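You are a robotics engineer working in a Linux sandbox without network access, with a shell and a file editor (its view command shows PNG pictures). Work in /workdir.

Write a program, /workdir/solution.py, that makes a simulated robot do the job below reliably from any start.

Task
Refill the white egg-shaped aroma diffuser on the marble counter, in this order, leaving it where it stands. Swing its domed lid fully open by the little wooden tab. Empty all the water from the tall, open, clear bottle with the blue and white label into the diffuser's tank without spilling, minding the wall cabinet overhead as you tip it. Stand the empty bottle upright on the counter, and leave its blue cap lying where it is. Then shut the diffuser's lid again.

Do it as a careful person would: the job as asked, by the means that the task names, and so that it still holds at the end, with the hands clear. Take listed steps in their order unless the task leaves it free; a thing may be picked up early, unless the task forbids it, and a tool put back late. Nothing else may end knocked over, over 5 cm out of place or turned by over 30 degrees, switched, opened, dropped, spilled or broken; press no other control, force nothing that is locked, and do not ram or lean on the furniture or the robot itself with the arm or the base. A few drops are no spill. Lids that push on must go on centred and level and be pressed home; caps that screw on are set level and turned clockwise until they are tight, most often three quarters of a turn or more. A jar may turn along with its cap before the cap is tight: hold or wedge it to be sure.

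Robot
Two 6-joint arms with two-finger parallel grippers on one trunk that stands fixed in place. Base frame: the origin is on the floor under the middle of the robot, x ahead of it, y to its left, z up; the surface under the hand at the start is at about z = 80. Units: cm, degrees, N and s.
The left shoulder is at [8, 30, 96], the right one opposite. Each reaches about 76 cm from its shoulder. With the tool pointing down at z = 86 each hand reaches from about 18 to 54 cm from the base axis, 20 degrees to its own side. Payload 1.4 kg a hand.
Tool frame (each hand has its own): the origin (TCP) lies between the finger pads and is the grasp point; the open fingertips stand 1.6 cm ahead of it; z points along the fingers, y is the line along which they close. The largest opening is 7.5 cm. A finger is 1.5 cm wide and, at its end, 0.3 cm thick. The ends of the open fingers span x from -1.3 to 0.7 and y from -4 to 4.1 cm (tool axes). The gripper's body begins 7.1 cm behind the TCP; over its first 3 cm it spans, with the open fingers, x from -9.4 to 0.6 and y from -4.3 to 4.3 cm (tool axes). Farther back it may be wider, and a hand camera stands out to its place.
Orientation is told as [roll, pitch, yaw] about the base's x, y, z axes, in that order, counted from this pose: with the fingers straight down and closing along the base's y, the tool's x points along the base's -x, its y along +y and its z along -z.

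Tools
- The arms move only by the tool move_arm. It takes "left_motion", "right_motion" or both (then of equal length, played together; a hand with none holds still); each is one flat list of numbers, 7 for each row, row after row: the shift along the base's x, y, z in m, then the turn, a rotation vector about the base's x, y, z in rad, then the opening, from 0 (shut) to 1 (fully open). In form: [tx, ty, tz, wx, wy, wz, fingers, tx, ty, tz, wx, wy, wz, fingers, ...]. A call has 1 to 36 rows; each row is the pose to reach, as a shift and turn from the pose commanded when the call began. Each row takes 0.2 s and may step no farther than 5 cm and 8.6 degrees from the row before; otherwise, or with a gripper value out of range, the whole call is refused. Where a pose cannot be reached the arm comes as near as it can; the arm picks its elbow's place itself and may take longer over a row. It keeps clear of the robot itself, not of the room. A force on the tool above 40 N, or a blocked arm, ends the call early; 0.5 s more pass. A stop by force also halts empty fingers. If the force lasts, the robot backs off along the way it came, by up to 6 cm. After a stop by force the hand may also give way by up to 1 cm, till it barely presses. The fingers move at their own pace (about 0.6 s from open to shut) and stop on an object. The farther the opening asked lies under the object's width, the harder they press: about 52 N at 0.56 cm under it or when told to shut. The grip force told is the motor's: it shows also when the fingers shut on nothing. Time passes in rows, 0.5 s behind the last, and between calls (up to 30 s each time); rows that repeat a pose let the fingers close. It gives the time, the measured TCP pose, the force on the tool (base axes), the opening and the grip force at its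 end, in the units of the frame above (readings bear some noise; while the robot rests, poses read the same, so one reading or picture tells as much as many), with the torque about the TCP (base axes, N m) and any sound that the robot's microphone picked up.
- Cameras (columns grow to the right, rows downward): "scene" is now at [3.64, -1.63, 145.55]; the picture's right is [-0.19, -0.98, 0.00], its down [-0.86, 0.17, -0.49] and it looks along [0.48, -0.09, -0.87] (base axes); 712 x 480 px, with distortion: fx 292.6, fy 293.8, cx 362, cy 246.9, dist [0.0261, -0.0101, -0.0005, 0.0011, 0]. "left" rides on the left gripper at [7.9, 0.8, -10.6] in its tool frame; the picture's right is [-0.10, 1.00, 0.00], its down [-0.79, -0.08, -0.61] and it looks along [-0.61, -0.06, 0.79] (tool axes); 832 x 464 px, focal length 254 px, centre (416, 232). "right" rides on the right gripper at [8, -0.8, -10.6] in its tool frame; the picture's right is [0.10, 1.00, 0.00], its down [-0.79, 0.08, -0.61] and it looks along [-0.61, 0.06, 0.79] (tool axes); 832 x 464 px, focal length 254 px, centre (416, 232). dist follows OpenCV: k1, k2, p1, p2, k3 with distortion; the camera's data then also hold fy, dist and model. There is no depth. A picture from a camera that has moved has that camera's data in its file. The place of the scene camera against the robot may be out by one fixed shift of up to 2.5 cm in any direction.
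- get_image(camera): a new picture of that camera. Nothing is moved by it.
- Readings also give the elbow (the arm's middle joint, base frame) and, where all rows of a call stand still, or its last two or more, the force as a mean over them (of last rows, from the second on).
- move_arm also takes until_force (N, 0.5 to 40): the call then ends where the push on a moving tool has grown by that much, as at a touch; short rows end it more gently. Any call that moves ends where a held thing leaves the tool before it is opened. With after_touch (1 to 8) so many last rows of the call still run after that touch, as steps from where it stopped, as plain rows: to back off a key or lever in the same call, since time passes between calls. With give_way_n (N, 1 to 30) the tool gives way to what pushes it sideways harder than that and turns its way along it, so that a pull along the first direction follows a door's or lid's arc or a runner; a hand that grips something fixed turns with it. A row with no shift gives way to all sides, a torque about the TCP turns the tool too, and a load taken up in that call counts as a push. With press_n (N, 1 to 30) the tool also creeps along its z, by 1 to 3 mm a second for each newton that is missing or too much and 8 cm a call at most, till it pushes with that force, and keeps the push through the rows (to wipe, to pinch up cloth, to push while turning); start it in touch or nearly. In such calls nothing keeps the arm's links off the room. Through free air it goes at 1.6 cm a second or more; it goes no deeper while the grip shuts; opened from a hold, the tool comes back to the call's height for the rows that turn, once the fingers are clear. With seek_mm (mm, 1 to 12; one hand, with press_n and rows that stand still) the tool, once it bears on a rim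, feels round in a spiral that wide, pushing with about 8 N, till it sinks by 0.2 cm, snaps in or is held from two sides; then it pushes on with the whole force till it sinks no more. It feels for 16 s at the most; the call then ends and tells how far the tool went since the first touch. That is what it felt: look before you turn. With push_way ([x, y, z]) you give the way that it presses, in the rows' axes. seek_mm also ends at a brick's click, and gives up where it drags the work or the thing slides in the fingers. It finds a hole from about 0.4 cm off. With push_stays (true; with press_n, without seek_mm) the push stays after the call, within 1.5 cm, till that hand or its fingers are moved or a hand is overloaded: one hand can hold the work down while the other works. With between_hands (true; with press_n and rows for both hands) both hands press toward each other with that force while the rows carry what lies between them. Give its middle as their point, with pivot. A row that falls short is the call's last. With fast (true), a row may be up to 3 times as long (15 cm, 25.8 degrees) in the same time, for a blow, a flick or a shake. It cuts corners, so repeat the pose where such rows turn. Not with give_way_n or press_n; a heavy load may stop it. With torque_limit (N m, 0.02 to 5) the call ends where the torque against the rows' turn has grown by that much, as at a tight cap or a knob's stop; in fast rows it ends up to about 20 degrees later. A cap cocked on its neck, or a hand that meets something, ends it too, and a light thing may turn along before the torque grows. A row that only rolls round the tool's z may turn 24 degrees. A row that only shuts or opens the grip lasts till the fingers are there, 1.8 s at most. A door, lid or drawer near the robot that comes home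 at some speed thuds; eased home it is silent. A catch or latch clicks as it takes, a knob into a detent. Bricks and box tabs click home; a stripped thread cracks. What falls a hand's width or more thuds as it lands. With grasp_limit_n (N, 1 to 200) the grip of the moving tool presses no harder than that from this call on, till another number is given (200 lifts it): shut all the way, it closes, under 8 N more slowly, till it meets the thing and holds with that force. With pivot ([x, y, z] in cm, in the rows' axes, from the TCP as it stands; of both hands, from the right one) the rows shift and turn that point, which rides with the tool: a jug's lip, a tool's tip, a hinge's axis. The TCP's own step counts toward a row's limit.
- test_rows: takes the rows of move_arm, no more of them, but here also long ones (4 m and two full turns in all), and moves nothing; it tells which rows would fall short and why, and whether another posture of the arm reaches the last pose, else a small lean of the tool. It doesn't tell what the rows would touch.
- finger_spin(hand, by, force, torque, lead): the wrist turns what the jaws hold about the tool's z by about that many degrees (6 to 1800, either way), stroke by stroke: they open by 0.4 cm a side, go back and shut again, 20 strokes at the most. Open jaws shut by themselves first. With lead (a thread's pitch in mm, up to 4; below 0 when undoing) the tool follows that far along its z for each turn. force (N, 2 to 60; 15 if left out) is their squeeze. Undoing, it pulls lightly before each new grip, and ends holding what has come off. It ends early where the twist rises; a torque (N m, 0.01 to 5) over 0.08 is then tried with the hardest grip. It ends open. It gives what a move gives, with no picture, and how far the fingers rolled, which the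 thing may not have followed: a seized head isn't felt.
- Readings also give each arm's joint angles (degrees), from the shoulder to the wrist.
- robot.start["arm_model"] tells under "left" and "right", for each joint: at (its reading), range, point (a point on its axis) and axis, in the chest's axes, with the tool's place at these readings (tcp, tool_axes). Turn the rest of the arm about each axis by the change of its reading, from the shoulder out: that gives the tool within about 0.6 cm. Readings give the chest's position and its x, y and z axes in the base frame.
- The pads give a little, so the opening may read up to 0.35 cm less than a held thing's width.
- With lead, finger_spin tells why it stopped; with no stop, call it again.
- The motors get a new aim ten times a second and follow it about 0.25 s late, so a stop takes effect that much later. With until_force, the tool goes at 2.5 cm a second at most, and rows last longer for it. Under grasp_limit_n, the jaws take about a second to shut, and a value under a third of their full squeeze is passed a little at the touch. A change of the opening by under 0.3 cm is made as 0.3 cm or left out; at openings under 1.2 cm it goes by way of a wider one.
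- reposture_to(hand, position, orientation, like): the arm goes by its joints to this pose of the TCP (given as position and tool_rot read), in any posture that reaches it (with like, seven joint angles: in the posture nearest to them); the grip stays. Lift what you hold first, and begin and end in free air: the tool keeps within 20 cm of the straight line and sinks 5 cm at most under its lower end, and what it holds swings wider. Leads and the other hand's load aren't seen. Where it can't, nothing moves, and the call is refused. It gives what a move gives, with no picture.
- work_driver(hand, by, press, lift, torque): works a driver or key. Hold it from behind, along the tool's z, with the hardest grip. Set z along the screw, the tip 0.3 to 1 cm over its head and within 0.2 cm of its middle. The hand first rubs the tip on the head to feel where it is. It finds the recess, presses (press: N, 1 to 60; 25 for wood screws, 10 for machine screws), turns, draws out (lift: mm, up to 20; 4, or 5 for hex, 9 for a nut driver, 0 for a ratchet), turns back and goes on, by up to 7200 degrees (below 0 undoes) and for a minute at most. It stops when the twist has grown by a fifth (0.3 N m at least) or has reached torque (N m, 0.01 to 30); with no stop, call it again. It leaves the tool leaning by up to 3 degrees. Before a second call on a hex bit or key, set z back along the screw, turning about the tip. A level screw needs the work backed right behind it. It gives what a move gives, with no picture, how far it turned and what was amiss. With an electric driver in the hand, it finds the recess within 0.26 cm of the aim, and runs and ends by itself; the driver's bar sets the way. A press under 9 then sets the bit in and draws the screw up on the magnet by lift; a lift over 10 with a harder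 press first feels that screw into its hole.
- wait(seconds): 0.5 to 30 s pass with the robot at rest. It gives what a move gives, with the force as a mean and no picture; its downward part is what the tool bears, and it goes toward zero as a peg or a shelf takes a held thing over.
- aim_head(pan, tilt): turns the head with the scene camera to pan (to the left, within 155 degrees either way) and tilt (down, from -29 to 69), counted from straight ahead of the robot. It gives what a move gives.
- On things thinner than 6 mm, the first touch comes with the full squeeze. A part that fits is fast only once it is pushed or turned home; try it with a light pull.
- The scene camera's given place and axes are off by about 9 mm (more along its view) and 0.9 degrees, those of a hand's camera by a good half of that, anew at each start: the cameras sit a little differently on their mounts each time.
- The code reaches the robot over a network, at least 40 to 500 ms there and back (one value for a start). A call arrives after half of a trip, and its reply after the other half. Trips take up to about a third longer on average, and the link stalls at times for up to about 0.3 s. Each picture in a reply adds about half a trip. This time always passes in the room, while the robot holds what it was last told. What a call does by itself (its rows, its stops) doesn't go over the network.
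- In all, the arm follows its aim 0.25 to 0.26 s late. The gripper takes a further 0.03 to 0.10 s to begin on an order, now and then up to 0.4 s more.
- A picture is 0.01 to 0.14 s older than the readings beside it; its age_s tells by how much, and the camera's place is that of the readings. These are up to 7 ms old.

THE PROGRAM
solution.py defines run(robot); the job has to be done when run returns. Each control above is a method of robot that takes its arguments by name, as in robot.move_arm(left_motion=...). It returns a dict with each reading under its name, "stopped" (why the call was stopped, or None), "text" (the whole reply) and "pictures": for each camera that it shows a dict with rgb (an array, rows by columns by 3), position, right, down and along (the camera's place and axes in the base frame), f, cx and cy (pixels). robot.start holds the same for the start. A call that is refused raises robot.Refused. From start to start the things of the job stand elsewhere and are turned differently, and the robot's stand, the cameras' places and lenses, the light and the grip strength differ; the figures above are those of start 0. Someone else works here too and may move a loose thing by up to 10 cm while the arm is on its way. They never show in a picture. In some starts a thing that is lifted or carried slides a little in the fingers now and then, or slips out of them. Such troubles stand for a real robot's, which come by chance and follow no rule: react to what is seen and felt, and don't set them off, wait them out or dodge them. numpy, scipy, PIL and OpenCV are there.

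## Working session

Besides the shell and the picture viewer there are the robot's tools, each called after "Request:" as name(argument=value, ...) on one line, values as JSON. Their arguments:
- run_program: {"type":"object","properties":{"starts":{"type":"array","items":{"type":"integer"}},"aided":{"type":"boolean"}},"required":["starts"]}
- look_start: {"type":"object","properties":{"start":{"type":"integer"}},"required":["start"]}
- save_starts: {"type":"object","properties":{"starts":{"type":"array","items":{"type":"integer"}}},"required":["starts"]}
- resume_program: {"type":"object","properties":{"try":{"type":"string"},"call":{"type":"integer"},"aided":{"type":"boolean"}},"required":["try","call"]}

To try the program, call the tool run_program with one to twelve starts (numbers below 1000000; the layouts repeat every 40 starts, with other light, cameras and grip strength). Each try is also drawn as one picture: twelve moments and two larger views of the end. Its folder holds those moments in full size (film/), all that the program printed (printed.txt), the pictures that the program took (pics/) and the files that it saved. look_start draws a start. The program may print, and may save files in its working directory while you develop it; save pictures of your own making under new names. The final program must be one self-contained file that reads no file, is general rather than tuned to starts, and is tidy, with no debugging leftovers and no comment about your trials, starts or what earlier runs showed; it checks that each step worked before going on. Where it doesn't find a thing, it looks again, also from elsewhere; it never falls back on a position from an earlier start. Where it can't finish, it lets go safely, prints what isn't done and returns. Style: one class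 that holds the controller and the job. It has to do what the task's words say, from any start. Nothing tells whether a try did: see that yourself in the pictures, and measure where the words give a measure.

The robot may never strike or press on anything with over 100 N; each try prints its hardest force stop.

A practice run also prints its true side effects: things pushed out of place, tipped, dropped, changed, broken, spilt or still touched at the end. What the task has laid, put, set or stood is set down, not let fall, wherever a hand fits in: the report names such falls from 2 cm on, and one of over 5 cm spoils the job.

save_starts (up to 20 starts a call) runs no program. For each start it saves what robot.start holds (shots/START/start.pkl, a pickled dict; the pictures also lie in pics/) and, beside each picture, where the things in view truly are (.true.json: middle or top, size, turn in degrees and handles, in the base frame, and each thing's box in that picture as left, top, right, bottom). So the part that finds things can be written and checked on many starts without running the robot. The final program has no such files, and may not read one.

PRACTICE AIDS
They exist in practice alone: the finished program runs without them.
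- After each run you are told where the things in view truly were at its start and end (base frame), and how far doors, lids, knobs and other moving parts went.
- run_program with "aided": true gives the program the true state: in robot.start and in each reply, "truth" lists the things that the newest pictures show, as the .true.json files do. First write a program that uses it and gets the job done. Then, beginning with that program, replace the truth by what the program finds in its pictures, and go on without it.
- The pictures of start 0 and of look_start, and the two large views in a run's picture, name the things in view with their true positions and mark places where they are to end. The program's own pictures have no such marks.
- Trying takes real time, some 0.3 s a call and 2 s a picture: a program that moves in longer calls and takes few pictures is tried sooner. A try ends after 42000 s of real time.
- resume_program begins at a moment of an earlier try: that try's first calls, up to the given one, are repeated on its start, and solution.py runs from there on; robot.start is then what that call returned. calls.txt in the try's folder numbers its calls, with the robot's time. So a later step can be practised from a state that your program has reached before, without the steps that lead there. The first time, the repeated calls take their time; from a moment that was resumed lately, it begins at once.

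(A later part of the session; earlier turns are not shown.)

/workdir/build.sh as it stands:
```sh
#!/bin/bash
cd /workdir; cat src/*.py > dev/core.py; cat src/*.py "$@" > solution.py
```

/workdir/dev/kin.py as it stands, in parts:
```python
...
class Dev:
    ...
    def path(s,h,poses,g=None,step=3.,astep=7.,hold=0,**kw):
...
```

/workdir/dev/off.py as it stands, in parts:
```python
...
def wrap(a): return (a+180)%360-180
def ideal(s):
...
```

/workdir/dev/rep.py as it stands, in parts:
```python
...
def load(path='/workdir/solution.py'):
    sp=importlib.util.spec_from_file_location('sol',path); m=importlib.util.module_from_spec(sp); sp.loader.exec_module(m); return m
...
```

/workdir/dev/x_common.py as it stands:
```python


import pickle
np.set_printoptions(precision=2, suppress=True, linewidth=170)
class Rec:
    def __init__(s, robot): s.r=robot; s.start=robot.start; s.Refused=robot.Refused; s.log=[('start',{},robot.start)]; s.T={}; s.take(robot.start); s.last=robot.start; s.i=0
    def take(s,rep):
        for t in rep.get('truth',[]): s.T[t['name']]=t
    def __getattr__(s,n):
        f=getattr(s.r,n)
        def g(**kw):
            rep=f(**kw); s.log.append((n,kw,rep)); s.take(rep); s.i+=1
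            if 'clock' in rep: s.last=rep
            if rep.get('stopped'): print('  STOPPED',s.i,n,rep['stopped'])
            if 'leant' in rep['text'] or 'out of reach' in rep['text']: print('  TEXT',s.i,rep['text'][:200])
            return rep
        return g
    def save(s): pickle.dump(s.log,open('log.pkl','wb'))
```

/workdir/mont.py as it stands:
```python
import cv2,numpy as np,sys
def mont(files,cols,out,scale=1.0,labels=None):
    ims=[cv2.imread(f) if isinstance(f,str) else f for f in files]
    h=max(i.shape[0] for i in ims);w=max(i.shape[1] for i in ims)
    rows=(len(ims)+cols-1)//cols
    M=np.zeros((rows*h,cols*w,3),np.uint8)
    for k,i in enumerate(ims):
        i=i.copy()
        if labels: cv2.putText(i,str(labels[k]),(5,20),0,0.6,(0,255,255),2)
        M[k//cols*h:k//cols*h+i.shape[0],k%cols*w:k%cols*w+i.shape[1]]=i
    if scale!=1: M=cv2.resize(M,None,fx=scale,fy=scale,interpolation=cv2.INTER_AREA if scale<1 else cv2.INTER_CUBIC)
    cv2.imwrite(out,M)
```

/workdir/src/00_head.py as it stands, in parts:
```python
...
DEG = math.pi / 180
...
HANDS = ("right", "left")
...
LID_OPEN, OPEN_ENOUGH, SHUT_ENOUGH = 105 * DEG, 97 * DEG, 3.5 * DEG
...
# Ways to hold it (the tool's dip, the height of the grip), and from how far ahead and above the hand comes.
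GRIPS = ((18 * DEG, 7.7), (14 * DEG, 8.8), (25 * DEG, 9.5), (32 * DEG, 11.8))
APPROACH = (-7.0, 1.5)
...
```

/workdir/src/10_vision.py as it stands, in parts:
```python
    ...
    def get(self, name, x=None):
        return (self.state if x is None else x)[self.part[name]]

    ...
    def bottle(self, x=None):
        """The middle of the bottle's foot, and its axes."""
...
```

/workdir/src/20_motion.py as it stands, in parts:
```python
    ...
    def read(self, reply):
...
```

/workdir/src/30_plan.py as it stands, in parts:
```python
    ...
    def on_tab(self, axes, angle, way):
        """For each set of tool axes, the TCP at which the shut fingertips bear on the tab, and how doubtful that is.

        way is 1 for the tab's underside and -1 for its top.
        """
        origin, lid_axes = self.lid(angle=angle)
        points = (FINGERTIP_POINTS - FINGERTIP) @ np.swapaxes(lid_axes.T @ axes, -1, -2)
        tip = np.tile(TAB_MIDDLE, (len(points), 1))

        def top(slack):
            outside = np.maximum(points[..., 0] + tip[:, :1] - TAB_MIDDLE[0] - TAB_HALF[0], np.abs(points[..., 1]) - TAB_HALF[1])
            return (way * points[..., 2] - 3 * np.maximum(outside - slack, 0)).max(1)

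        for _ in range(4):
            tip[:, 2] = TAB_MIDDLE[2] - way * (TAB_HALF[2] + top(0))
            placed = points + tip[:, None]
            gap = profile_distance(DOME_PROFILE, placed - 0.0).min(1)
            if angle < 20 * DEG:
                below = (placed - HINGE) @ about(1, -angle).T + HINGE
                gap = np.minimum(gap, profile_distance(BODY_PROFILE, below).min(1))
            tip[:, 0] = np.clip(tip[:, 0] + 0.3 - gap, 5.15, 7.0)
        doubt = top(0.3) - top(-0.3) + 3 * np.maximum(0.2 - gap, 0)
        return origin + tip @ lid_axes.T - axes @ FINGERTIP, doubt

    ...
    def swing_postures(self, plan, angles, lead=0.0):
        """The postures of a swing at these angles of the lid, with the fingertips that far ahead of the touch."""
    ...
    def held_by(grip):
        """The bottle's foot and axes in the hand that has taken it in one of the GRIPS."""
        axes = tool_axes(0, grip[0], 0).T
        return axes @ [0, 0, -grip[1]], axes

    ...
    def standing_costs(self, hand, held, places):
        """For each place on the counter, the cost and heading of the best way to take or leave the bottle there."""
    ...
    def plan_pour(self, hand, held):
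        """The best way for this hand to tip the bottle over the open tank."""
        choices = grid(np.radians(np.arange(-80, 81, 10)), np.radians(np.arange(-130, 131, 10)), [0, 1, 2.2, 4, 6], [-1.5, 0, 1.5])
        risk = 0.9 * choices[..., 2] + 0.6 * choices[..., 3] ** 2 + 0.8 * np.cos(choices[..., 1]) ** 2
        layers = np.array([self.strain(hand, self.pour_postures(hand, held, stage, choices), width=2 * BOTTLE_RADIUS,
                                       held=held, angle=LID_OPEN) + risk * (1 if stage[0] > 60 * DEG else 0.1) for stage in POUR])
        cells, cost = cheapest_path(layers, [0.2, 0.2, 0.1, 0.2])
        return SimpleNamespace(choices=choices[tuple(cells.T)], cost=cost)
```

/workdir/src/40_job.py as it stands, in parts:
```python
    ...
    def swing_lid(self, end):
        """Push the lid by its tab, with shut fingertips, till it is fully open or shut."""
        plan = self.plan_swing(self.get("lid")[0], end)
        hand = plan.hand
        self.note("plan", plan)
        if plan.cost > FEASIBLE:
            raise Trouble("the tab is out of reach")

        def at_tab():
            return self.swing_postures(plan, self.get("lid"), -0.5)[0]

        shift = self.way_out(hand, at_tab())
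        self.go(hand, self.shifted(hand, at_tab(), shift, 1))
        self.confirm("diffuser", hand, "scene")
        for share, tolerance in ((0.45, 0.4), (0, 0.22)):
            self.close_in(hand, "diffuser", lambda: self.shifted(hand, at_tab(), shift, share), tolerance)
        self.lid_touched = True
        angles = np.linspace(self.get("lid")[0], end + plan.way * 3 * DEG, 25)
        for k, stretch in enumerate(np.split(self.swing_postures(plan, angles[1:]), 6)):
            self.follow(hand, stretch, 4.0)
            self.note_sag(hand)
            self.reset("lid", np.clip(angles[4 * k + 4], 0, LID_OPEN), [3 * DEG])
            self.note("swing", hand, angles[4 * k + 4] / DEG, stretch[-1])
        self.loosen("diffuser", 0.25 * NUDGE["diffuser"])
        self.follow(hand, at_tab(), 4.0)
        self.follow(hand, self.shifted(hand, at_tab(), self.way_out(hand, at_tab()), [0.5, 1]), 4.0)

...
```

View /workdir/v/a.png

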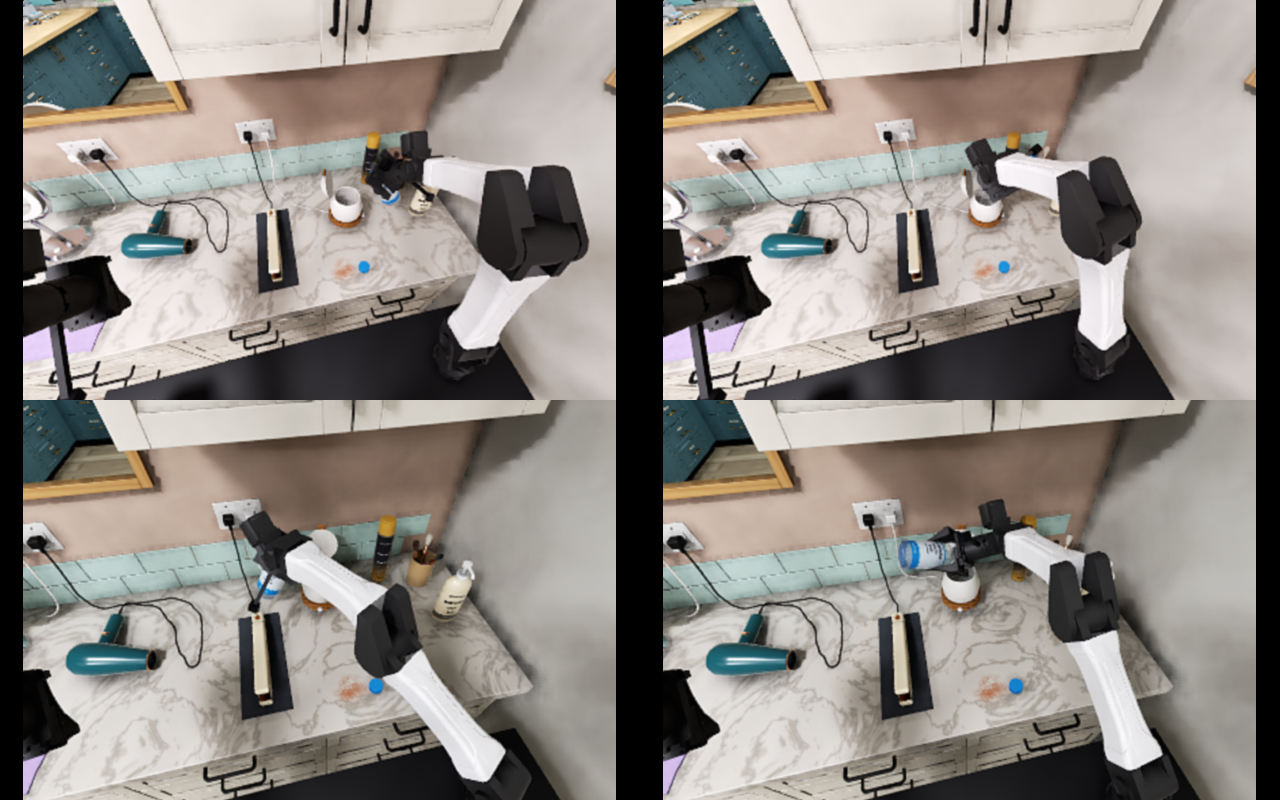

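```bash
cd /workdir && cat dev/off.py; cat dev/p3.py; cat dev/p1.py
```

```text
import sys,pickle,json,time; sys.path.insert(0,'/workdir/dev'); sys.path.insert(0,'/workdir')
from core import *
from mont import mont
np.set_printoptions(precision=2,suppress=True,linewidth=170)
def truth(s):
    T={}
    for c in ['scene','left','right']:
        for t in json.load(open(f'/workdir/shots/{s}/pics/000_{c}.true.json'))['things']: T.setdefault(t['name'],t)
    return T
def job(s):
    st=pickle.load(open(f'/workdir/shots/{s}/start.pkl','rb')); return DiffuserRefill(SimpleNamespace(start=st)),st
def overlay(j,v,r,sc=1):
    im=cv2.resize(np.ascontiguousarray(v.picture['rgb'][...,::-1]),None,fx=sc,fy=sc,interpolation=cv2.INTER_CUBIC)
    for u,g in zip(j.drawn(v,r.model,r.state),r.good): cv2.circle(im,tuple(((u+.5)*sc-.5).round().astype(int).tolist()),1,(0,255,0) if g else (0,0,255),-1)
    return im
def wrap(a): return (a+180)%360-180
def ideal(s):
    "a job whose state is the truth, with the clutter from the truth"
    from scipy.ndimage import distance_transform_edt as edt
    j,st=job(s); T=truth(s); D=T['aroma diffuser']; B=T['distilled water bottle']
    m=np.array(T['distilled water bottle cap']['centre'][:2])-[33,-20]
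    j.reset('diffuser',[*D['centre'][:2],0,0,0,(D['yaw']-90)*DEG],[1]*6); j.reset('bottle',[*B['centre'][:2],0,0,0],[1]*5); j.reset('wall',80+m[0],[1]); j.side_wall=-54+m[1]
    P=grid(*[np.arange(n) for n in MAP_SIZE])+MAP_CORNER-[m[0],m[1],80]; occ=np.zeros(MAP_SIZE,bool)
    for x,y,r,h in ((50,-46.5,3.6,21.5),(70,-33.5,2.8,22.5),(66,-45.5,4.6,17),(33,-20,2,2),(58.5,41.5,11,10)): occ|=(np.hypot(P[...,0]-x,P[...,1]-y)<=r)&(P[...,2]<=h)
    occ|=(np.abs(P[...,0]-47)<=15)&(np.abs(P[...,1]-6.5)<=6)&(P[...,2]<=1); occ|=(np.abs(P[...,0]-47)<=14)&(np.abs(P[...,1]-6.5)<=2.5)&(P[...,2]<=8)
    j.clutter=edt(~occ)-0.3
    for h in HANDS: j.joints[h]=REST.copy()
    return j,T
from off import *
for s in map(int,sys.argv[1:]):
    j,T=ideal(s); j.state[j.part['lid']]=LID_OPEN; print('%2d D%s tab %4d wall %.0f'%(s,j.get('diffuser')[:2].round(),wrap(j.get('diffuser')[5]/DEG),j.get('wall')[0]))
    for h in HANDS:
      for g in [(5*DEG,10.5),(13*DEG,10),(13*DEG,7.5)]:
        held=j.held_by(g); p=j.plan_pour(h,held); q=j.pour_postures(h,held,POUR,p.choices)
        G=j.gaps(h,q,width=6.8,held=held,angle=LID_OPEN)
        if p.cost<500: print('  ',h[0],'%d %.1f'%(g[0]/DEG,g[1]),'%.0f'%p.cost,'gap',G.round(1),'room',(joint_room(q)/DEG).round().astype(int),'\n          ',' '.join('%d/%d/%.0f'%(a/DEG,b/DEG,c) for a,b,c in p.choices))
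from off import *
print(forward('right',REST).tcp)
for s in map(int,sys.argv[1:]):
    j,T=ideal(s); t0=time.time(); out='%2d D%s tab %4d B%s '%(s,j.get('diffuser')[:2].round(),wrap(j.get('diffuser')[5]/DEG),j.get('bottle')[:2].round())
    for a,b in ((0,LID_OPEN),(LID_OPEN,0)):
        p=j.plan_swing(a,b,False); pb=j.plan_swing(a,b,True) if a==0 else p
        d=[j.on_tab(tool_axes(*t[None].T),an,p.way)[1][0] for t,an in zip(p.turns,p.angles)]
        out+='| %s %.1f (%s %.1f) d0 %.2f dmax %.2f %s>%s '%(p.hand[0],p.cost,pb.hand[0],pb.cost,d[0],max(d),(p.turns[0]/DEG).round().astype(int),(p.turns[-1]/DEG).round().astype(int))
    print(out,'%.0fs'%(time.time()-t0),flush=True)
```

```bash
cd /workdir
sed -i 's/np.radians(np.arange(-130, 131, 10)), \[0, 1, 2.2, 4, 6\]/np.radians(np.arange(-100, 101, 10)), [0, 1, 2.2, 4, 6]/' src/30_plan.py && ./build.sh dev/x_common.py dev/x3.py && cat > dev/p4.py <<'E'
from off import *
G=[(0,11.8),(7,10.4),(13,9.1),(18,7.8),(22,6.9)]
for s in map(int,sys.argv[1:]):
    j,T=ideal(s); j.state[j.part['lid']]=LID_OPEN; out='%2d D%s tab %4d B%s w%.0f'%(s,j.get('diffuser')[:2].round(),wrap(j.get('diffuser')[5]/DEG),j.get('bottle')[:2].round(),j.get('wall')[0])
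    for h in HANDS:
      out+=' |'+h[0]
      for g in G:
        held=j.held_by((g[0]*DEG,g[1])); (c,),(hd,)=j.standing_costs(h,held,j.bottle()[0][None,:2])
        if h=='left' and c>50: out+=' -'; continue
        p=j.plan_pour(h,held)
        out+=' %s+%s'%('X' if c>50 else '%.0f'%c,'X' if p.cost>50 else '%.0f(%d,%.0f,%.0f)'%(p.cost,p.choices[8,1]/DEG,p.choices[6:,2].max(),np.abs(p.choices[6:,3]).max()))
    print(out,flush=True)
E
(python3 dev/p4.py $(seq 0 19) > /tmp/a.txt & python3 dev/p4.py $(seq 20 39) > /tmp/b.txt; wait); cat /tmp/a.txt /tmp/b.txt
```

```text
 0 D[ 54. -24.] tab -127 B[56. -8.] w80 |r 1+1(-50,2,0) 1+2(-50,2,0) 1+2(-40,2,0) 2+2(-50,2,0) 1+2(-40,2,0) |l 1+X 1+X 1+X 1+X 1+X
 1 D[ 69. -16.] tab   66 B[ 47. -14.] w75 |r 2+X 1+3(-40,6,0) 1+3(-40,6,2) 1+3(-40,4,0) 1+3(-50,4,0) |l 1+X 1+X 1+X 2+X 1+X
 2 D[ 56. -16.] tab  113 B[ 32. -11.] w80 |r X+2(-50,2,0) X+2(-50,2,0) 2+2(-40,2,0) 2+2(-40,2,0) 2+2(-40,2,0) |l 3+2(-50,2,2) 1+2(-50,2,2) 1+2(-50,2,2) 1+2(-50,2,2) 1+2(59,4,2)
 3 D[ 49. -13.] tab -149 B[36.  1.] w75 |r 2+1(-50,2,0) 2+1(-50,2,0) 1+1(-40,2,0) 2+1(-40,2,0) 2+1(-40,2,0) |l - - - 3+2(40,2,0) 2+2(40,2,2)
 4 D[67. -9.] tab  118 B[ 40. -12.] w80 |r X+2(-50,2,0) 4+2(-50,2,0) 1+2(-40,2,0) 2+2(-50,2,0) 1+2(-50,2,2) |l 1+2(70,2,2) 1+2(-59,2,2) 1+X 1+X 1+X
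 5 D[ 69. -11.] tab  -68 B[ 53. -15.] w80 |r 1+3(50,4,2) 1+3(50,2,0) 1+3(50,2,2) 1+3(59,2,2) 1+3(50,2,2) |l 1+X 1+X 1+X 1+X 1+X
 6 D[ 61. -10.] tab   77 B[44. -4.] w75 |r 1+3(-90,6,0) 1+2(-29,4,2) 1+2(-29,4,0) 1+2(-80,4,0) 1+2(-80,4,0) |l 2+2(-50,2,0) 1+2(-50,2,2) 1+2(-59,2,0) 1+2(-59,2,0) 1+2(-59,4,2)
 7 D[ 68. -10.] tab  -96 B[48.  0.] w75 |r 1+3(59,6,2) 1+2(70,2,2) 1+3(70,2,2) 1+3(70,6,2) 1+X |l 1+X 1+X 1+X 2+X 1+X
 8 D[60. -7.] tab -172 B[ 41. -15.] w75 |r X+1(50,2,0) 1+1(-50,2,0) 1+1(-40,2,0) 2+1(-40,2,0) 1+2(-40,2,0) |l 1+1(50,2,0) 1+2(50,2,0) 1+2(50,2,0) 1+2(50,2,0) 1+2(50,2,0)
 9 D[ 58. -16.] tab -158 B[ 42. -26.] w75 |r X+1(50,2,0) 1+1(50,2,0) 1+1(40,2,0) 2+1(40,2,0) 1+2(40,2,0) |l 1+2(59,2,0) 1+2(59,2,0) 1+2(59,2,0) 1+2(80,4,0) 1+2(80,4,2)
10 D[ 71. -10.] tab  -76 B[40. -5.] w80 |r 7+3(50,2,2) 3+2(59,2,0) 2+2(59,2,2) 2+3(59,2,2) 1+3(70,4,2) |l - 3+X 2+X 2+X 2+X
11 D[ 66. -14.] tab   36 B[36. -1.] w75 |r 3+X 1+4(-40,6,2) 1+4(-40,6,2) 2+3(-40,6,2) 2+3(-80,4,2) |l - - - 2+X 2+X
12 D[ 58. -24.] tab  -23 B[ 43. -19.] w80 |r 8+6(20,6,2) 2+5(20,4,2) 1+4(20,2,2) 2+4(20,2,2) 1+4(-90,4,0) |l 1+X 1+X 1+X 1+X 1+X
13 D[ 73. -20.] tab  146 B[ 44. -17.] w80 |r 4+1(-50,2,0) 1+2(-50,2,0) 1+2(-50,2,0) 2+2(-50,2,0) 1+2(-50,2,2) |l 1+X 1+X 1+X 1+X 1+X
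14 D[ 57. -15.] tab  174 B[33. -5.] w75 |r X+1(-50,2,0) X+1(-50,2,0) 2+1(-40,2,0) 2+1(-40,2,0) 2+1(-40,2,0) |l - - - 7+2(59,2,2) 4+2(59,4,2)
15 D[ 69. -20.] tab   98 B[35. -7.] w80 |r X+2(-50,4,0) X+2(-50,2,0) X+2(-50,2,2) 5+2(-40,2,0) 3+2(-40,2,2) |l 11+X 3+X 2+X 4+X 2+X
16 D[ 67. -14.] tab  -80 B[ 36. -19.] w75 |r X+4(59,6,0) 9+3(59,6,0) 2+3(59,4,2) 2+3(70,4,2) 2+3(70,4,2) |l 1+X 1+X 1+X 1+X 1+X
17 D[57. -8.] tab  -81 B[42. -8.] w75 |r 2+2(50,2,0) 1+2(50,2,0) 1+2(50,2,2) 1+2(50,2,2) 1+2(59,2,0) |l 1+3(90,6,0) 1+3(80,4,0) 1+2(80,4,0) 1+2(80,4,0) 1+2(80,4,0)
18 D[72. -6.] tab  -88 B[ 36. -11.] w80 |r X+2(59,2,0) X+2(59,2,2) 3+2(59,2,2) 2+X 2+X |l 3+X 1+X 1+X 1+X 1+X
19 D[56. -7.] tab   12 B[41. -8.] w75 |r 4+5(-20,6,2) 2+4(-90,6,2) 1+3(-90,4,0) 2+3(-90,4,2) 1+3(-90,4,2) |l 2+4(-80,4,2) 1+3(-80,4,2) 1+3(-59,4,2) 1+3(-59,6,0) 1+3(-80,4,0)
20 D[67. -8.] tab -102 B[52. -8.] w80 |r 1+2(50,2,0) 1+2(50,2,0) 1+2(50,2,0) 1+2(50,2,0) 1+2(50,2,0) |l 1+X 1+3(80,4,2) 1+X 2+X 1+X
21 D[64. -8.] tab -128 B[41. -8.] w75 |r 2+2(-50,2,0) 1+2(-50,2,0) 1+2(-50,2,0) 1+2(-50,2,0) 1+2(-50,2,0) |l 2+2(59,4,0) 1+2(59,2,0) 1+2(59,2,2) 1+3(80,4,2) 1+3(80,4,2)
22 D[ 65. -13.] tab  165 B[ 38. -12.] w80 |r X+1(-50,2,0) 8+1(-50,2,0) 2+2(-40,2,0) 2+2(-40,2,0) 2+2(-40,2,0) |l 1+2(70,2,2) 1+2(-70,2,2) 1+X 1+X 1+X
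23 D[ 56. -10.] tab  -90 B[40. -6.] w75 |r 3+2(50,2,0) 1+2(50,2,0) 1+2(50,2,0) 2+2(40,2,0) 1+2(40,2,2) |l 6+3(90,6,0) 3+3(80,4,0) 2+2(80,4,0) 1+2(80,4,0) 1+2(80,4,0)
24 D[ 64. -11.] tab  -40 B[ 43. -18.] w75 |r 9+X 1+X 1+X 2+4(50,6,2) 1+4(50,6,2) |l 1+X 1+X 1+X 1+X 1+X
25 D[ 62. -15.] tab  -59 B[ 44. -14.] w75 |r 4+X 1+5(70,6,2) 1+4(50,6,2) 2+3(40,6,0) 1+3(50,6,2) |l 1+X 1+X 1+X 1+X 1+X
26 D[ 48. -16.] tab -170 B[46. -4.] w75 |r 2+1(-50,2,0) 1+1(-50,2,0) 1+1(-40,2,0) 1+1(-40,2,0) 1+1(-40,2,0) |l 1+2(50,2,0) 1+2(50,2,2) 1+2(40,2,0) 2+2(50,2,0) 1+2(50,2,0)
27 D[ 59. -18.] tab   11 B[ 30. -10.] w80 |r X+4(-90,6,2) X+3(-90,6,0) 2+3(-90,4,0) 2+3(-90,4,0) 2+3(-80,4,0) |l 3+X 1+X 1+3(-90,4,2) 1+3(-90,4,2) 1+X
28 D[67. -8.] tab   73 B[ 35. -15.] w75 |r X+X 6+3(-50,6,0) 2+3(-80,4,2) 2+3(-90,4,2) 2+3(-90,4,2) |l 1+3(-70,2,0) 1+3(-70,4,2) 1+3(-80,4,2) 1+X 1+X
29 D[67. -7.] tab  -82 B[ 43. -16.] w75 |r 8+3(59,6,2) 1+3(70,4,0) 1+3(70,4,0) 2+3(70,4,2) 1+3(70,4,2) |l 1+X 1+3(90,6,2) 1+3(90,6,2) 1+X 1+X
30 D[ 54. -20.] tab -110 B[39. -8.] w80 |r X+2(-50,2,0) 4+2(50,2,0) 2+1(40,2,0) 2+2(40,2,0) 1+2(29,2,0) |l - 3+3(80,4,0) 1+3(80,4,0) 1+3(90,4,2) 1+3(90,4,2)
31 D[61. -9.] tab -172 B[ 37. -12.] w75 |r X+1(-50,2,0) 2+1(-50,2,0) 1+1(-40,2,0) 2+1(-40,2,0) 1+2(-40,2,0) |l 1+2(50,2,2) 1+2(50,2,2) 1+2(50,2,2) 1+2(50,2,2) 1+2(50,2,2)
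32 D[ 60. -16.] tab -180 B[34. -8.] w80 |r X+1(-50,2,0) X+1(-50,2,0) X+1(-40,2,0) X+1(-40,2,0) X+2(40,2,0) |l 10+2(59,2,2) 2+2(59,2,2) 1+2(59,2,2) 3+3(80,4,2) 2+3(80,4,2)
33 D[ 63. -10.] tab   13 B[ 40. -14.] w75 |r X+X 2+6(-40,6,2) 1+5(-40,6,2) 2+5(-40,6,2) 2+5(-40,6,2) |l 1+X 1+X 1+X 1+X 1+X
34 D[64. -9.] tab  158 B[ 46. -13.] w80 |r 2+2(-50,2,0) 1+2(-50,2,0) 1+2(-40,2,0) 1+2(-40,2,0) 1+2(-40,2,0) |l 1+2(59,2,2) 1+2(59,2,2) 1+2(59,2,2) 1+2(59,2,2) 1+2(59,4,2)
35 D[ 68. -11.] tab  134 B[ 36. -14.] w75 |r X+2(-50,2,0) 2+2(-50,2,0) 1+2(-50,2,0) 2+2(-50,2,0) 2+2(-50,2,0) |l 1+2(-70,2,2) 1+X 1+X 1+X 1+X
36 D[ 67. -10.] tab  -98 B[ 39. -11.] w80 |r X+2(50,2,0) 7+2(50,2,0) 1+2(50,2,0) 2+2(50,2,0) 2+2(50,2,0) |l 2+X 1+X 1+X 1+X 1+X
37 D[ 63. -11.] tab -169 B[37. -9.] w75 |r X+1(-50,2,0) 2+1(-50,2,0) 1+1(-40,2,0) 2+1(-40,2,0) 2+2(-40,2,0) |l 4+2(59,2,2) 3+2(59,2,0) 2+2(70,4,2) 1+3(90,4,0) 1+3(90,4,0)
38 D[ 59. -13.] tab   55 B[ 36. -12.] w75 |r X+3(-90,6,0) 2+3(-80,4,0) 1+2(-80,4,0) 2+2(-80,4,0) 2+2(-80,4,0) |l 1+2(-50,4,0) 1+2(-50,2,0) 1+2(-50,2,0) 1+2(-59,2,2) 1+2(-59,4,2)
39 D[55. -9.] tab  -76 B[43.  4.] w75 |r 1+2(50,2,0) 1+2(50,2,0) 1+2(50,2,0) 1+2(50,2,0) 1+2(50,2,0) |l - 2+3(80,4,0) 1+2(80,4,0) 2+2(80,4,0) 1+2(80,4,0)
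```

```bash
cd /workdir && python3 - <<'E'
import re
p='src/00_head.py'; s=open(p).read()
s=s.replace("GRIPS = ((18 * DEG, 7.7), (14 * DEG, 8.8), (25 * DEG, 9.5), (32 * DEG, 11.8))","GRIPS = ((13 * DEG, 9.1), (18 * DEG, 7.8), (7 * DEG, 10.4))")
open(p,'w').write(s)
p='src/30_plan.py'; s=open(p).read()
s=s.replace("0.3 - gap, 5.15, 7.0)","0.3 - gap, 5.0, 7.0)")
open(p,'w').write(s)
p='src/40_job.py'; s=open(p).read()
s=s.replace("""np.split(self.swing_postures(plan, angles[1:]), 6)""","""np.split(self.swing_postures(plan, angles[1:]), 12)""").replace("angles[4 * k + 4]","angles[2 * k + 2]")
open(p,'w').write(s)
E
./build.sh dev/x_common.py dev/x3.py
```

```text
(no output)
```

Request:
run_program(starts=[30,22,33], aided=true)

```text
start 30: the program ran to its end; ended at 247 s after 124 calls; force stops 0; side effects: something was spilt; picture: runs/012_start30/film.png
truly, at the start (base frame, cm): aroma diffuser lid middle [53.9, -19.9, 92.0], turned to -0.0 degrees (shut 0.0, open 105.0); distilled water bottle middle [39.2, -8.2, 89.4], turned 82.0 degrees; aroma diffuser middle [53.9, -19.8, 85.5], turned -20.0 degrees; distilled water bottle cap middle [33.0, -20.0, 80.8], turned 90.0 degrees; aroma diffuser key middle [51.7, -25.8, 82.0], slid to -0.0 (shut 0.0, open 0.3); body lotion bottle middle [50.0, -46.5, 88.7], turned -100.0 degrees; hair dryer middle [58.5, 41.5, 83.4], turned -99.0 degrees; straightener arm middle [45.2, 6.5, 85.1], turned to 9.0 degrees (shut 0.0, open 9.0); pegs drawer middle [47.0, -31.5, 63.9], slid to 0.0 (shut 0.0, open 39.0); heat mat middle [47.0, 6.5, 80.2], turned -90.0 degrees; hair straightener middle [47.3, 6.5, 82.1], turned -90.0 degrees; face cloths drawer middle [47.0, 18.5, 63.9], slid to 0.0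 (shut 0.0, open 39.0); make-up brush middle [66.0, -42.7, 88.4], turned 85.0 degrees; make-up brush middle [64.8, -46.7, 87.4], turned -169.0 degrees; straightener key middle [58.0, 6.5, 84.1], slid to -0.0 (shut 0.0, open 0.3); hair dryer cord middle [68.2, 37.1, 82.2]
truly, at the end (base frame, cm): aroma diffuser lid middle [53.8, -19.9, 92.0], turned to -0.0 degrees (shut 0.0, open 105.0); distilled water bottle middle [40.1, -8.3, 89.4], turned 83.0 degrees; aroma diffuser middle [53.9, -19.8, 85.5], turned -21.0 degrees; dressing counter top [34.0, 68.5, 80.0], turned -90.0 degrees; distilled water bottle cap middle [33.0, -20.0, 80.8], turned 90.0 degrees; body lotion bottle pump middle [49.2, -46.4, 99.7], slid to -0.0 (shut 0.0, open 1.4); body lotion bottle middle [50.0, -46.5, 88.7], turned -100.0 degrees; aroma diffuser key middle [51.6, -25.8, 82.0], slid to -0.0 (shut 0.0, open 0.3); straightener arm middle [45.2, 6.5, 85.1], turned to 9.0 degrees (shut 0.0, open 9.0); hair dryer middle [58.5, 41.5, 83.4], turned -99.0 degrees; heat mat middle [47.0, 6.5, 80.2], turned -90.0 degrees; hair straightener middle [47.3, 6.5, 82.1], turned -90.0 degrees; hair towel middle [35.2, 63.3, 80.3], its own corners [[27.3, 73.6, 80.3], [26.7, 53.9, 80.3], [42.5, 53.2, 80.3], [43.2, 72.8, 80.3]], 100% lying open; hair dryer switch middle [60.7, 45.6, 85.1], turned to -0.0 degrees (shut 0.0, open 50.0); make-up brush middle [66.0, -42.7, 88.4], turned 85.0 degrees; make-up brush middle [64.8, -46.7, 87.4], turned -169.0 degrees
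truly, parts that move: aroma diffuser lid turns from 0 (shut) to 105 (open) degrees: -0 at the start, -0 to 105 on the way, -0 at the end; aroma diffuser key slides from 0 (shut) to 3 (open) mm: -0 at the start, -0 to -0 on the way, -0 at the end; straightener arm turns from 0 (shut) to 9 (open) degrees: 9 at the start, 9 to 9 on the way, 9 at the end; pegs drawer slides from 0 (shut) to 390 (open) mm: 0 at the start, 0 to 0 on the way, 0 at the end; face cloths drawer slides from 0 (shut) to 390 (open) mm: 0 at the start, 0 to 0 on the way, 0 at the end; straightener key slides from 0 (shut) to 3 (open) mm: -0 at the start, -0 to -0 on the way, -0 at the end; body lotion bottle pump slides from 0 (shut) to 14 (open) mm: -0 at the start, -0 to -0 on the way, -0 at the end; hair dryer switch turns from 0 (shut) to 50 (open) degrees: -0 at the start, -0 to -0 on the way, -0 at the end

start 22: the program ran to its end; ended at 197 s after 106 calls; force stops 0; side effects: none; picture: runs/012_start22/film.png
truly, at the start (base frame, cm): aroma diffuser lid middle [64.9, -13.1, 92.0], turned to -0.0 degrees (shut 0.0, open 105.0); distilled water bottle middle [38.0, -12.4, 89.4], turned -95.0 degrees; aroma diffuser middle [65.0, -13.1, 85.5], turned -105.0 degrees; distilled water bottle cap middle [33.0, -20.0, 80.8], turned 90.0 degrees; body lotion bottle middle [50.0, -46.5, 88.7], turned -100.0 degrees; hair dryer middle [58.5, 41.5, 83.4], turned -99.0 degrees; straightener arm middle [45.2, 6.5, 85.1], turned to 9.0 degrees (shut 0.0, open 9.0); pegs drawer middle [47.0, -31.5, 63.9], slid to 0.0 (shut 0.0, open 39.0); heat mat middle [47.0, 6.5, 80.2], turned -90.0 degrees; hair straightener middle [47.3, 6.5, 82.1], turned -90.0 degrees; aroma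 diffuser key middle [58.8, -11.5, 82.0], slid to -0.0 (shut 0.0, open 0.3); face cloths drawer middle [47.0, 18.5, 63.9], slid to 0.0 (shut 0.0, open 39.0); make-up brush middle [64.8, -46.7, 87.4], turned -169.0 degrees; hair dryer cord middle [68.2, 37.1, 82.2]; straightener key middle [58.0, 6.5, 84.1], slid to -0.0 (shut 0.0, open 0.3); hair spray can middle [70.0, -33.5, 89.8], turned -95.0 degrees
truly, at the end (base frame, cm): aroma diffuser lid middle [71.7, -14.9, 95.6], turned to 105.0 degrees (shut 0.0, open 105.0); distilled water bottle middle [38.0, -12.3, 89.4], turned -95.0 degrees; aroma diffuser middle [65.0, -13.1, 85.5], turned -105.0 degrees; dressing counter top [34.0, 68.5, 80.0], turned -90.0 degrees; distilled water bottle cap middle [33.0, -20.0, 80.8], turned 90.0 degrees; straightener arm middle [45.2, 6.5, 85.1], turned to 9.0 degrees (shut 0.0, open 9.0); heat mat middle [47.0, 6.5, 80.2], turned -90.0 degrees; hair straightener middle [47.3, 6.5, 82.1], turned -90.0 degrees; aroma diffuser key middle [58.8, -11.4, 82.0], slid to -0.0 (shut 0.0, open 0.3); straightener key middle [58.0, 6.5, 84.1], slid to -0.0 (shut 0.0, open 0.3); pegs drawer middle [47.0, -31.5, 63.9], slid to 0.0 (shut 0.0, open 39.0); hair dryer middle [58.5, 41.5, 83.4], turned -99.0 degrees; body lotion bottle middle [50.0, -46.5, 88.7], turned -100.0 degrees; body lotion bottle pump middle [49.2, -46.4, 99.7], slid to -0.0 (shut 0.0, open 1.4); hair towel middle [35.2, 63.3, 80.3], its own corners [[27.3, 73.6, 80.3], [26.7, 53.9, 80.3], [42.5, 53.2, 80.3], [43.2, 72.8, 80.3]], 100% lying open; hair dryer switch middle [60.7, 45.6, 85.1], turned to -0.0 degrees (shut 0.0, open 50.0)
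truly, parts that move: aroma diffuser lid turns from 0 (shut) to 105 (open) degrees: -0 at the start, -0 to 105 on the way, 105 at the end; straightener arm turns from 0 (shut) to 9 (open) degrees: 9 at the start, 9 to 9 on the way, 9 at the end; pegs drawer slides from 0 (shut) to 390 (open) mm: 0 at the start, 0 to 0 on the way, 0 at the end; aroma diffuser key slides from 0 (shut) to 3 (open) mm: -0 at the start, -0 to -0 on the way, -0 at the end; face cloths drawer slides from 0 (shut) to 390 (open) mm: 0 at the start, 0 to 0 on the way, 0 at the end; straightener key slides from 0 (shut) to 3 (open) mm: -0 at the start, -0 to -0 on the way, -0 at the end; body lotion bottle pump slides from 0 (shut) to 14 (open) mm: -0 at the start, -0 to -0 on the way, -0 at the end; hair dryer switch turns from 0 (shut) to 50 (open) degrees: -0 at the start, -0 to -0 on the way, -0 at the end
  TEXT 79 clock: 139.4
left_position: [26.16, 31.55, 104.15]
left_tool_rot: [0.1, -35.7, 4.9]
left_contact_force: [1.4, -0.5, 2.1]
left_torque: [0.02, 0.05, 0.04]
left_gripper_width: 0.0
left_grasp_force: 45.2

Setback: the right arm was stopped on its way.
  TEXT 88 clock: 158.7
left_position: [25.72, 26.35, 106.79]
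left_tool_rot: [-0.3, -36.3, -10.6]
left_contact_force: [-0.6, 1.7, -3.3]
left_torque: [-0.03, -0.07, -0.03]
left_gripper_width: 0.0
left_grasp_force
Setback: the right arm was stopped on its way.
  TEXT 97 clock: 177.7
left_position: [26.88, 25.72, 107.82]
left_tool_rot: [-15.7, -47.2, 0.8]
left_contact_force: [-1.0, -0.5, 0.7]
left_torque: [0.04, 0.07, 0.05]
left_gripper_width: 0.0
left_grasp_force: 45
Setback: the right arm was stopped on its way.
  TEXT 106 clock: 197.4
left_position: [26.2, 31.44, 103.98]
left_tool_rot: [0.2, -34.5, 3.8]
left_contact_force: [0.3, -1.4, 0.0]
left_torque: [-0.04, -0.05, 0.0]
left_gripper_width: 0.0
left_grasp_force: 45.1

Setback: the right arm was stopped on its way.
not done

start 33: the program ran to its end; ended at 309 s after 153 calls; force stops 0; side effects: spilled 5 ml or g; something was spilt; picture: runs/012_start33/film.png
truly, at the start (base frame, cm): aroma diffuser lid middle [63.5, -10.2, 92.0], turned to -0.0 degrees (shut 0.0, open 105.0); distilled water bottle middle [39.6, -14.1, 89.4], turned -131.0 degrees; aroma diffuser middle [63.4, -10.2, 85.5], turned 103.0 degrees; body lotion bottle middle [45.0, -41.5, 88.7], turned -100.0 degrees; body lotion bottle pump middle [44.2, -41.4, 99.7], slid to -0.0 (shut 0.0, open 1.4); straightener arm middle [40.2, 11.5, 85.1], turned to 9.0 degrees (shut 0.0, open 9.0); hair straightener middle [42.3, 11.5, 82.1], turned -90.0 degrees; distilled water bottle cap middle [28.0, -15.0, 80.8], turned 90.0 degrees; heat mat middle [42.0, 11.5, 80.2], turned -90.0 degrees; hair dryer middle [53.5, 46.5, 83.4], turned -99.0 degrees; make-up brush middle [59.8, -41.7, 87.4], turned -169.0 degrees; straightener key middle [53.0, 11.5, 84.1], slid to -0.0 (shut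 0.0, open 0.3); brush pot middle [61.0, -40.5, 84.8], turned 90.0 degrees; pegs drawer middle [42.0, -26.5, 63.9], slid to 0.0 (shut 0.0, open 39.0); hair spray can middle [65.0, -28.5, 89.8], turned -95.0 degrees; face cloths drawer middle [42.0, 23.5, 63.9], slid to 0.0 (shut 0.0, open 39.0)
truly, at the end (base frame, cm): aroma diffuser lid middle [63.3, -9.9, 92.0], turned to -0.0 degrees (shut 0.0, open 105.0); distilled water bottle middle [40.0, -13.3, 89.4], turned -131.0 degrees; aroma diffuser middle [63.2, -9.9, 85.5], turned 97.0 degrees; body lotion bottle pump middle [44.2, -41.4, 99.7], slid to -0.0 (shut 0.0, open 1.4); body lotion bottle middle [45.0, -41.5, 88.7], turned -100.0 degrees; distilled water bottle cap middle [28.0, -15.0, 80.8], turned 90.0 degrees; straightener arm middle [40.2, 11.5, 85.1], turned to 9.0 degrees (shut 0.0, open 9.0); hair straightener middle [42.3, 11.5, 82.1], turned -90.0 degrees; heat mat middle [42.0, 11.5, 80.2], turned -90.0 degrees; hair dryer middle [53.5, 46.5, 83.4], turned -99.0 degrees; make-up brush middle [59.8, -41.7, 87.4], turned -169.0 degrees; make-up brush middle [61.0, -37.7, 88.4], turned 85.0 degrees; straightener key middle [53.0, 11.5, 84.1], slid to -0.0 (shut 0.0, open 0.3); hair spray can cap middle [65.0, -28.5, 100.0], turned -95.0 degrees; hair dryer switch middle [55.7, 50.6, 85.1], turned to -0.0 degrees (shut 0.0, open 50.0); brush pot middle [61.0, -40.5, 84.8], turned 90.0 degrees
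truly, parts that move: aroma diffuser lid turns from 0 (shut) to 105 (open) degrees: -0 at the start, -0 to 105 on the way, -0 at the end; body lotion bottle pump slides from 0 (shut) to 14 (open) mm: -0 at the start, -0 to -0 on the way, -0 at the end; straightener arm turns from 0 (shut) to 9 (open) degrees: 9 at the start, 9 to 9 on the way, 9 at the end; straightener key slides from 0 (shut) to 3 (open) mm: -0 at the start, -0 to -0 on the way, -0 at the end; pegs drawer slides from 0 (shut) to 390 (open) mm: 0 at the start, 0 to 0 on the way, 0 at the end; face cloths drawer slides from 0 (shut) to 390 (open) mm: 0 at the start, 0 to 0 on the way, 0 at the end; hair dryer switch turns from 0 (shut) to 50 (open) degrees: -0 at the start, -0 to -0 on the way, -0 at the end; aroma diffuser key slides from 0 (shut) to 3 (open) mm: -0 at the start, -0 to -0 on the way, -0 at the end
```

```bash
cd /workdir && cat > dev/pv.py <<'E'
"pictures of the pour stages of a run"
import sys,pickle,re,cv2,numpy as np; sys.path.insert(0,'/workdir'); from mont import mont
run=sys.argv[1]; L=pickle.load(open(f'/workdir/runs/{run}/log.pkl','rb')); N=open(f'/workdir/runs/{run}/notes.txt').read().split('\n')
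ims=[];lab=[]
for l in N:
    m=re.match(r'\[(\d+)\] pour (.) (\d+)',l)
    if m and int(m[3])>=80:
        i=int(m[1]); p=list(L[i][2]['pictures'].values())[0]; ims.append(np.ascontiguousarray(p['rgb'][150:,130:730,::-1])); lab.append(m[3]); last=i
i=next(k for k in range(last+1,len(L)) if L[k][0]=='get_image'); ims.append(np.ascontiguousarray(list(L[i][2]['pictures'].values())[0]['rgb'][150:,130:730,::-1])); lab.append('after')
mont([((i/255.)**0.75*255).astype('uint8') for i in ims],2,sys.argv[2],1.3,lab)
E
python3 dev/pv.py 012_start30 v/a.png; python3 dev/pv.py 012_start33 v/b.png; for r in 30 22 33; do grep -E "plan|pour r (80|92|104|116|127)" runs/012_start$r/notes.txt | cut -c1-180; done; python3 - <<'E'
import pickle
L=pickle.load(open('/workdir/runs/012_start22/log.pkl','rb'))
print(L[79][2]['text'][-900:])
E
```

```text
[12] plan right 0.1 [[40.0, 0.0, 84.0], [40.0, 0.0, 96.0]]
[38] plan right 3.1 (array([8.9, 0. , 2. ]), -12)
[56] plan  1.5 [[30.0, 60.0, 1.0, 0.0], [50.0, 60.0, 2.0, 0.0], [60.0, 40.0, 0.0, 0.0]]
[72] pour r 80 lid 105.0 /103 D [53.9, -19.8, 85.5] 0 / [ 54.1 -19.9] B [55.9, -30.3, 95.1] 78 / [ 56.2 -30.7  95.1] 80 w 6.53 miss [ 0.2 -0.1 -0.1] 
[74] pour r 92 lid 105.0 /103 D [53.9, -19.8, 85.5] 0 / [ 54.1 -19.9] B [57.5, -29.8, 96.4] 90 / [ 57.8 -30.1  96.4] 92 w 6.53 miss [-0.  -0.2 -0.4] 
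[76] pour r 104 lid 105.0 /103 D [53.9, -19.8, 85.5] 0 / [ 54.1 -19.9] B [55.8, -29.4, 97.3] 102 / [ 56.1 -29.6  97.4] 104 w 6.53 miss [ 0.2  0.  -0.1] 
[79] pour r 116 lid 105.0 /103 D [53.9, -19.8, 85.5] 0 / [ 54.1 -19.9] B [55.4, -28.0, 98.0] 114 / [ 55.7 -28.3  98. ] 116 w 6.5 miss [ 0.  -0.  -0.1] 
[81] pour r 127 lid 105.0 /103 D [53.9, -19.8, 85.5] 0 / [ 54.1 -19.9] B [55.3, -26.5, 99.8] 125 / [ 55.6 -26.8  99.8] 127 w 6.5 miss [0.2 0.1 0.1] 
[99] plan left 0.0 [[-32.0, 32.0, -72.0], [-32.0, 32.0, -60.0]]
[12] plan right 0.1 [[16.0, 0.0, 96.0], [8.0, 8.0, 84.0]]
[46] plan right 0.0 [[24.0, -8.0, 0.0], [24.0, -8.0, -12.0]]
[77] plan right 2.9 (array([8.9, 0. , 2. ]), -12)
[86] plan right 3.0 (array([8.9, 0. , 2. ]), -12)
[95] plan right 3.0 (array([8.9, 0. , 2. ]), -12)
[104] plan right 3.0 (array([8.9, 0. , 2. ]), -12)
[12] plan left 2.7 [[-40.0, 16.0, -60.0], [-56.0, 8.0, -24.0]]
[44] plan right 5.9 (array([8.9, 0. , 2. ]), 60)
[64] plan  4.7 [[-20.0, -70.0, 2.0, 0.0], [-40.0, -50.0, 4.0, 2.0], [-30.0, -40.0, 4.0, 2.0]]
[92] pour r 80 lid 105.0 /102 D [63.3, -9.9, 85.5] 0 / [ 63.1 -10.6] B [66.5, 0.4, 96.8] 79 / [66.4 -0.1 97. ] 80 w 6.34 miss [ 0.  -0.2  0. ] 
[95] pour r 92 lid 105.0 /102 D [63.3, -9.9, 85.5] 0 / [ 63.1 -10.6] B [64.7, 0.5, 98.4] 90 / [64.4  0.1 98.5] 92 w 6.34 miss [-0.1 -0.3 -0.1] 
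[99] pour r 104 lid 105.0 /102 D [63.3, -9.9, 85.5] 0 / [ 63.1 -10.6] B [63.0, 0.1, 100.1] 102 / [ 62.8  -0.1 100.4] 104 w 6.34 miss [-0.   0.  -0.2] 
[102] pour r 116 lid 105.0 /102 D [63.3, -9.9, 85.5] 0 / [ 63.1 -10.6] B [61.7, -1.1, 101.6] 114 / [ 61.3  -1.3 101.8] 116 w 6.32 miss [ 0.1  0.1 -0.4] 
[105] pour r 127 lid 105.0 /102 D [63.3, -9.9, 85.5] 0 / [ 63.1 -10.5] B [62.0, -2.6, 103.1] 125 / [ 61.7  -2.7 103.5] 128 w 6.32 miss [-0.  -0.  -0.3] 
[124] plan right 0.2 [[48.0, 48.0, -84.0], [40.0, 48.0, -84.0]]
26.16, 31.55, 104.15]
left_tool_rot: [0.1, -35.7, 4.9]
left_contact_force: [1.4, -0.5, 2.1]
left_torque: [0.02, 0.05, 0.04]
left_gripper_width: 0.0
left_grasp_force: 45.2
left_joint angles: [-4.2, -36.6, 0.0, 119.3, 61.6, 90.5, 0.6]
left_elbow: [-7.69, 29.0, 117.21]
right_position: [30.98, -12.37, 91.37]
right_tool_rot: [-6.9, -68.5, -2.5]
right_contact_force: [-1.4, -1.0, 2.0]
right_torque: [-0.06, 0.09, 0.01]
right_gripper_width: 7.5
right_grasp_force: 0.1
right_joint angles: [60.7, -8.5, 0.0, 148.6, -0.3, 151.5, 43.3]
right_elbow: [5.11, -31.69, 122.11]
right hand out of reach, approached as far as the arm can: row 12 (row 12: the arm would meet the robot's body; short by 0.8 cm and 4.0 degrees)
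right joints allow a turn about the tool's z of: [70.0, -170.0]
chest position: [0.01, 0.0, 95.99]
chest axes: [[1.0, 0.0, 0.0], [0.0, 1.0, 0.0], [0.0, 0.0, 1.0]]
head pan, tilt: [-12.0, 50.0]
```

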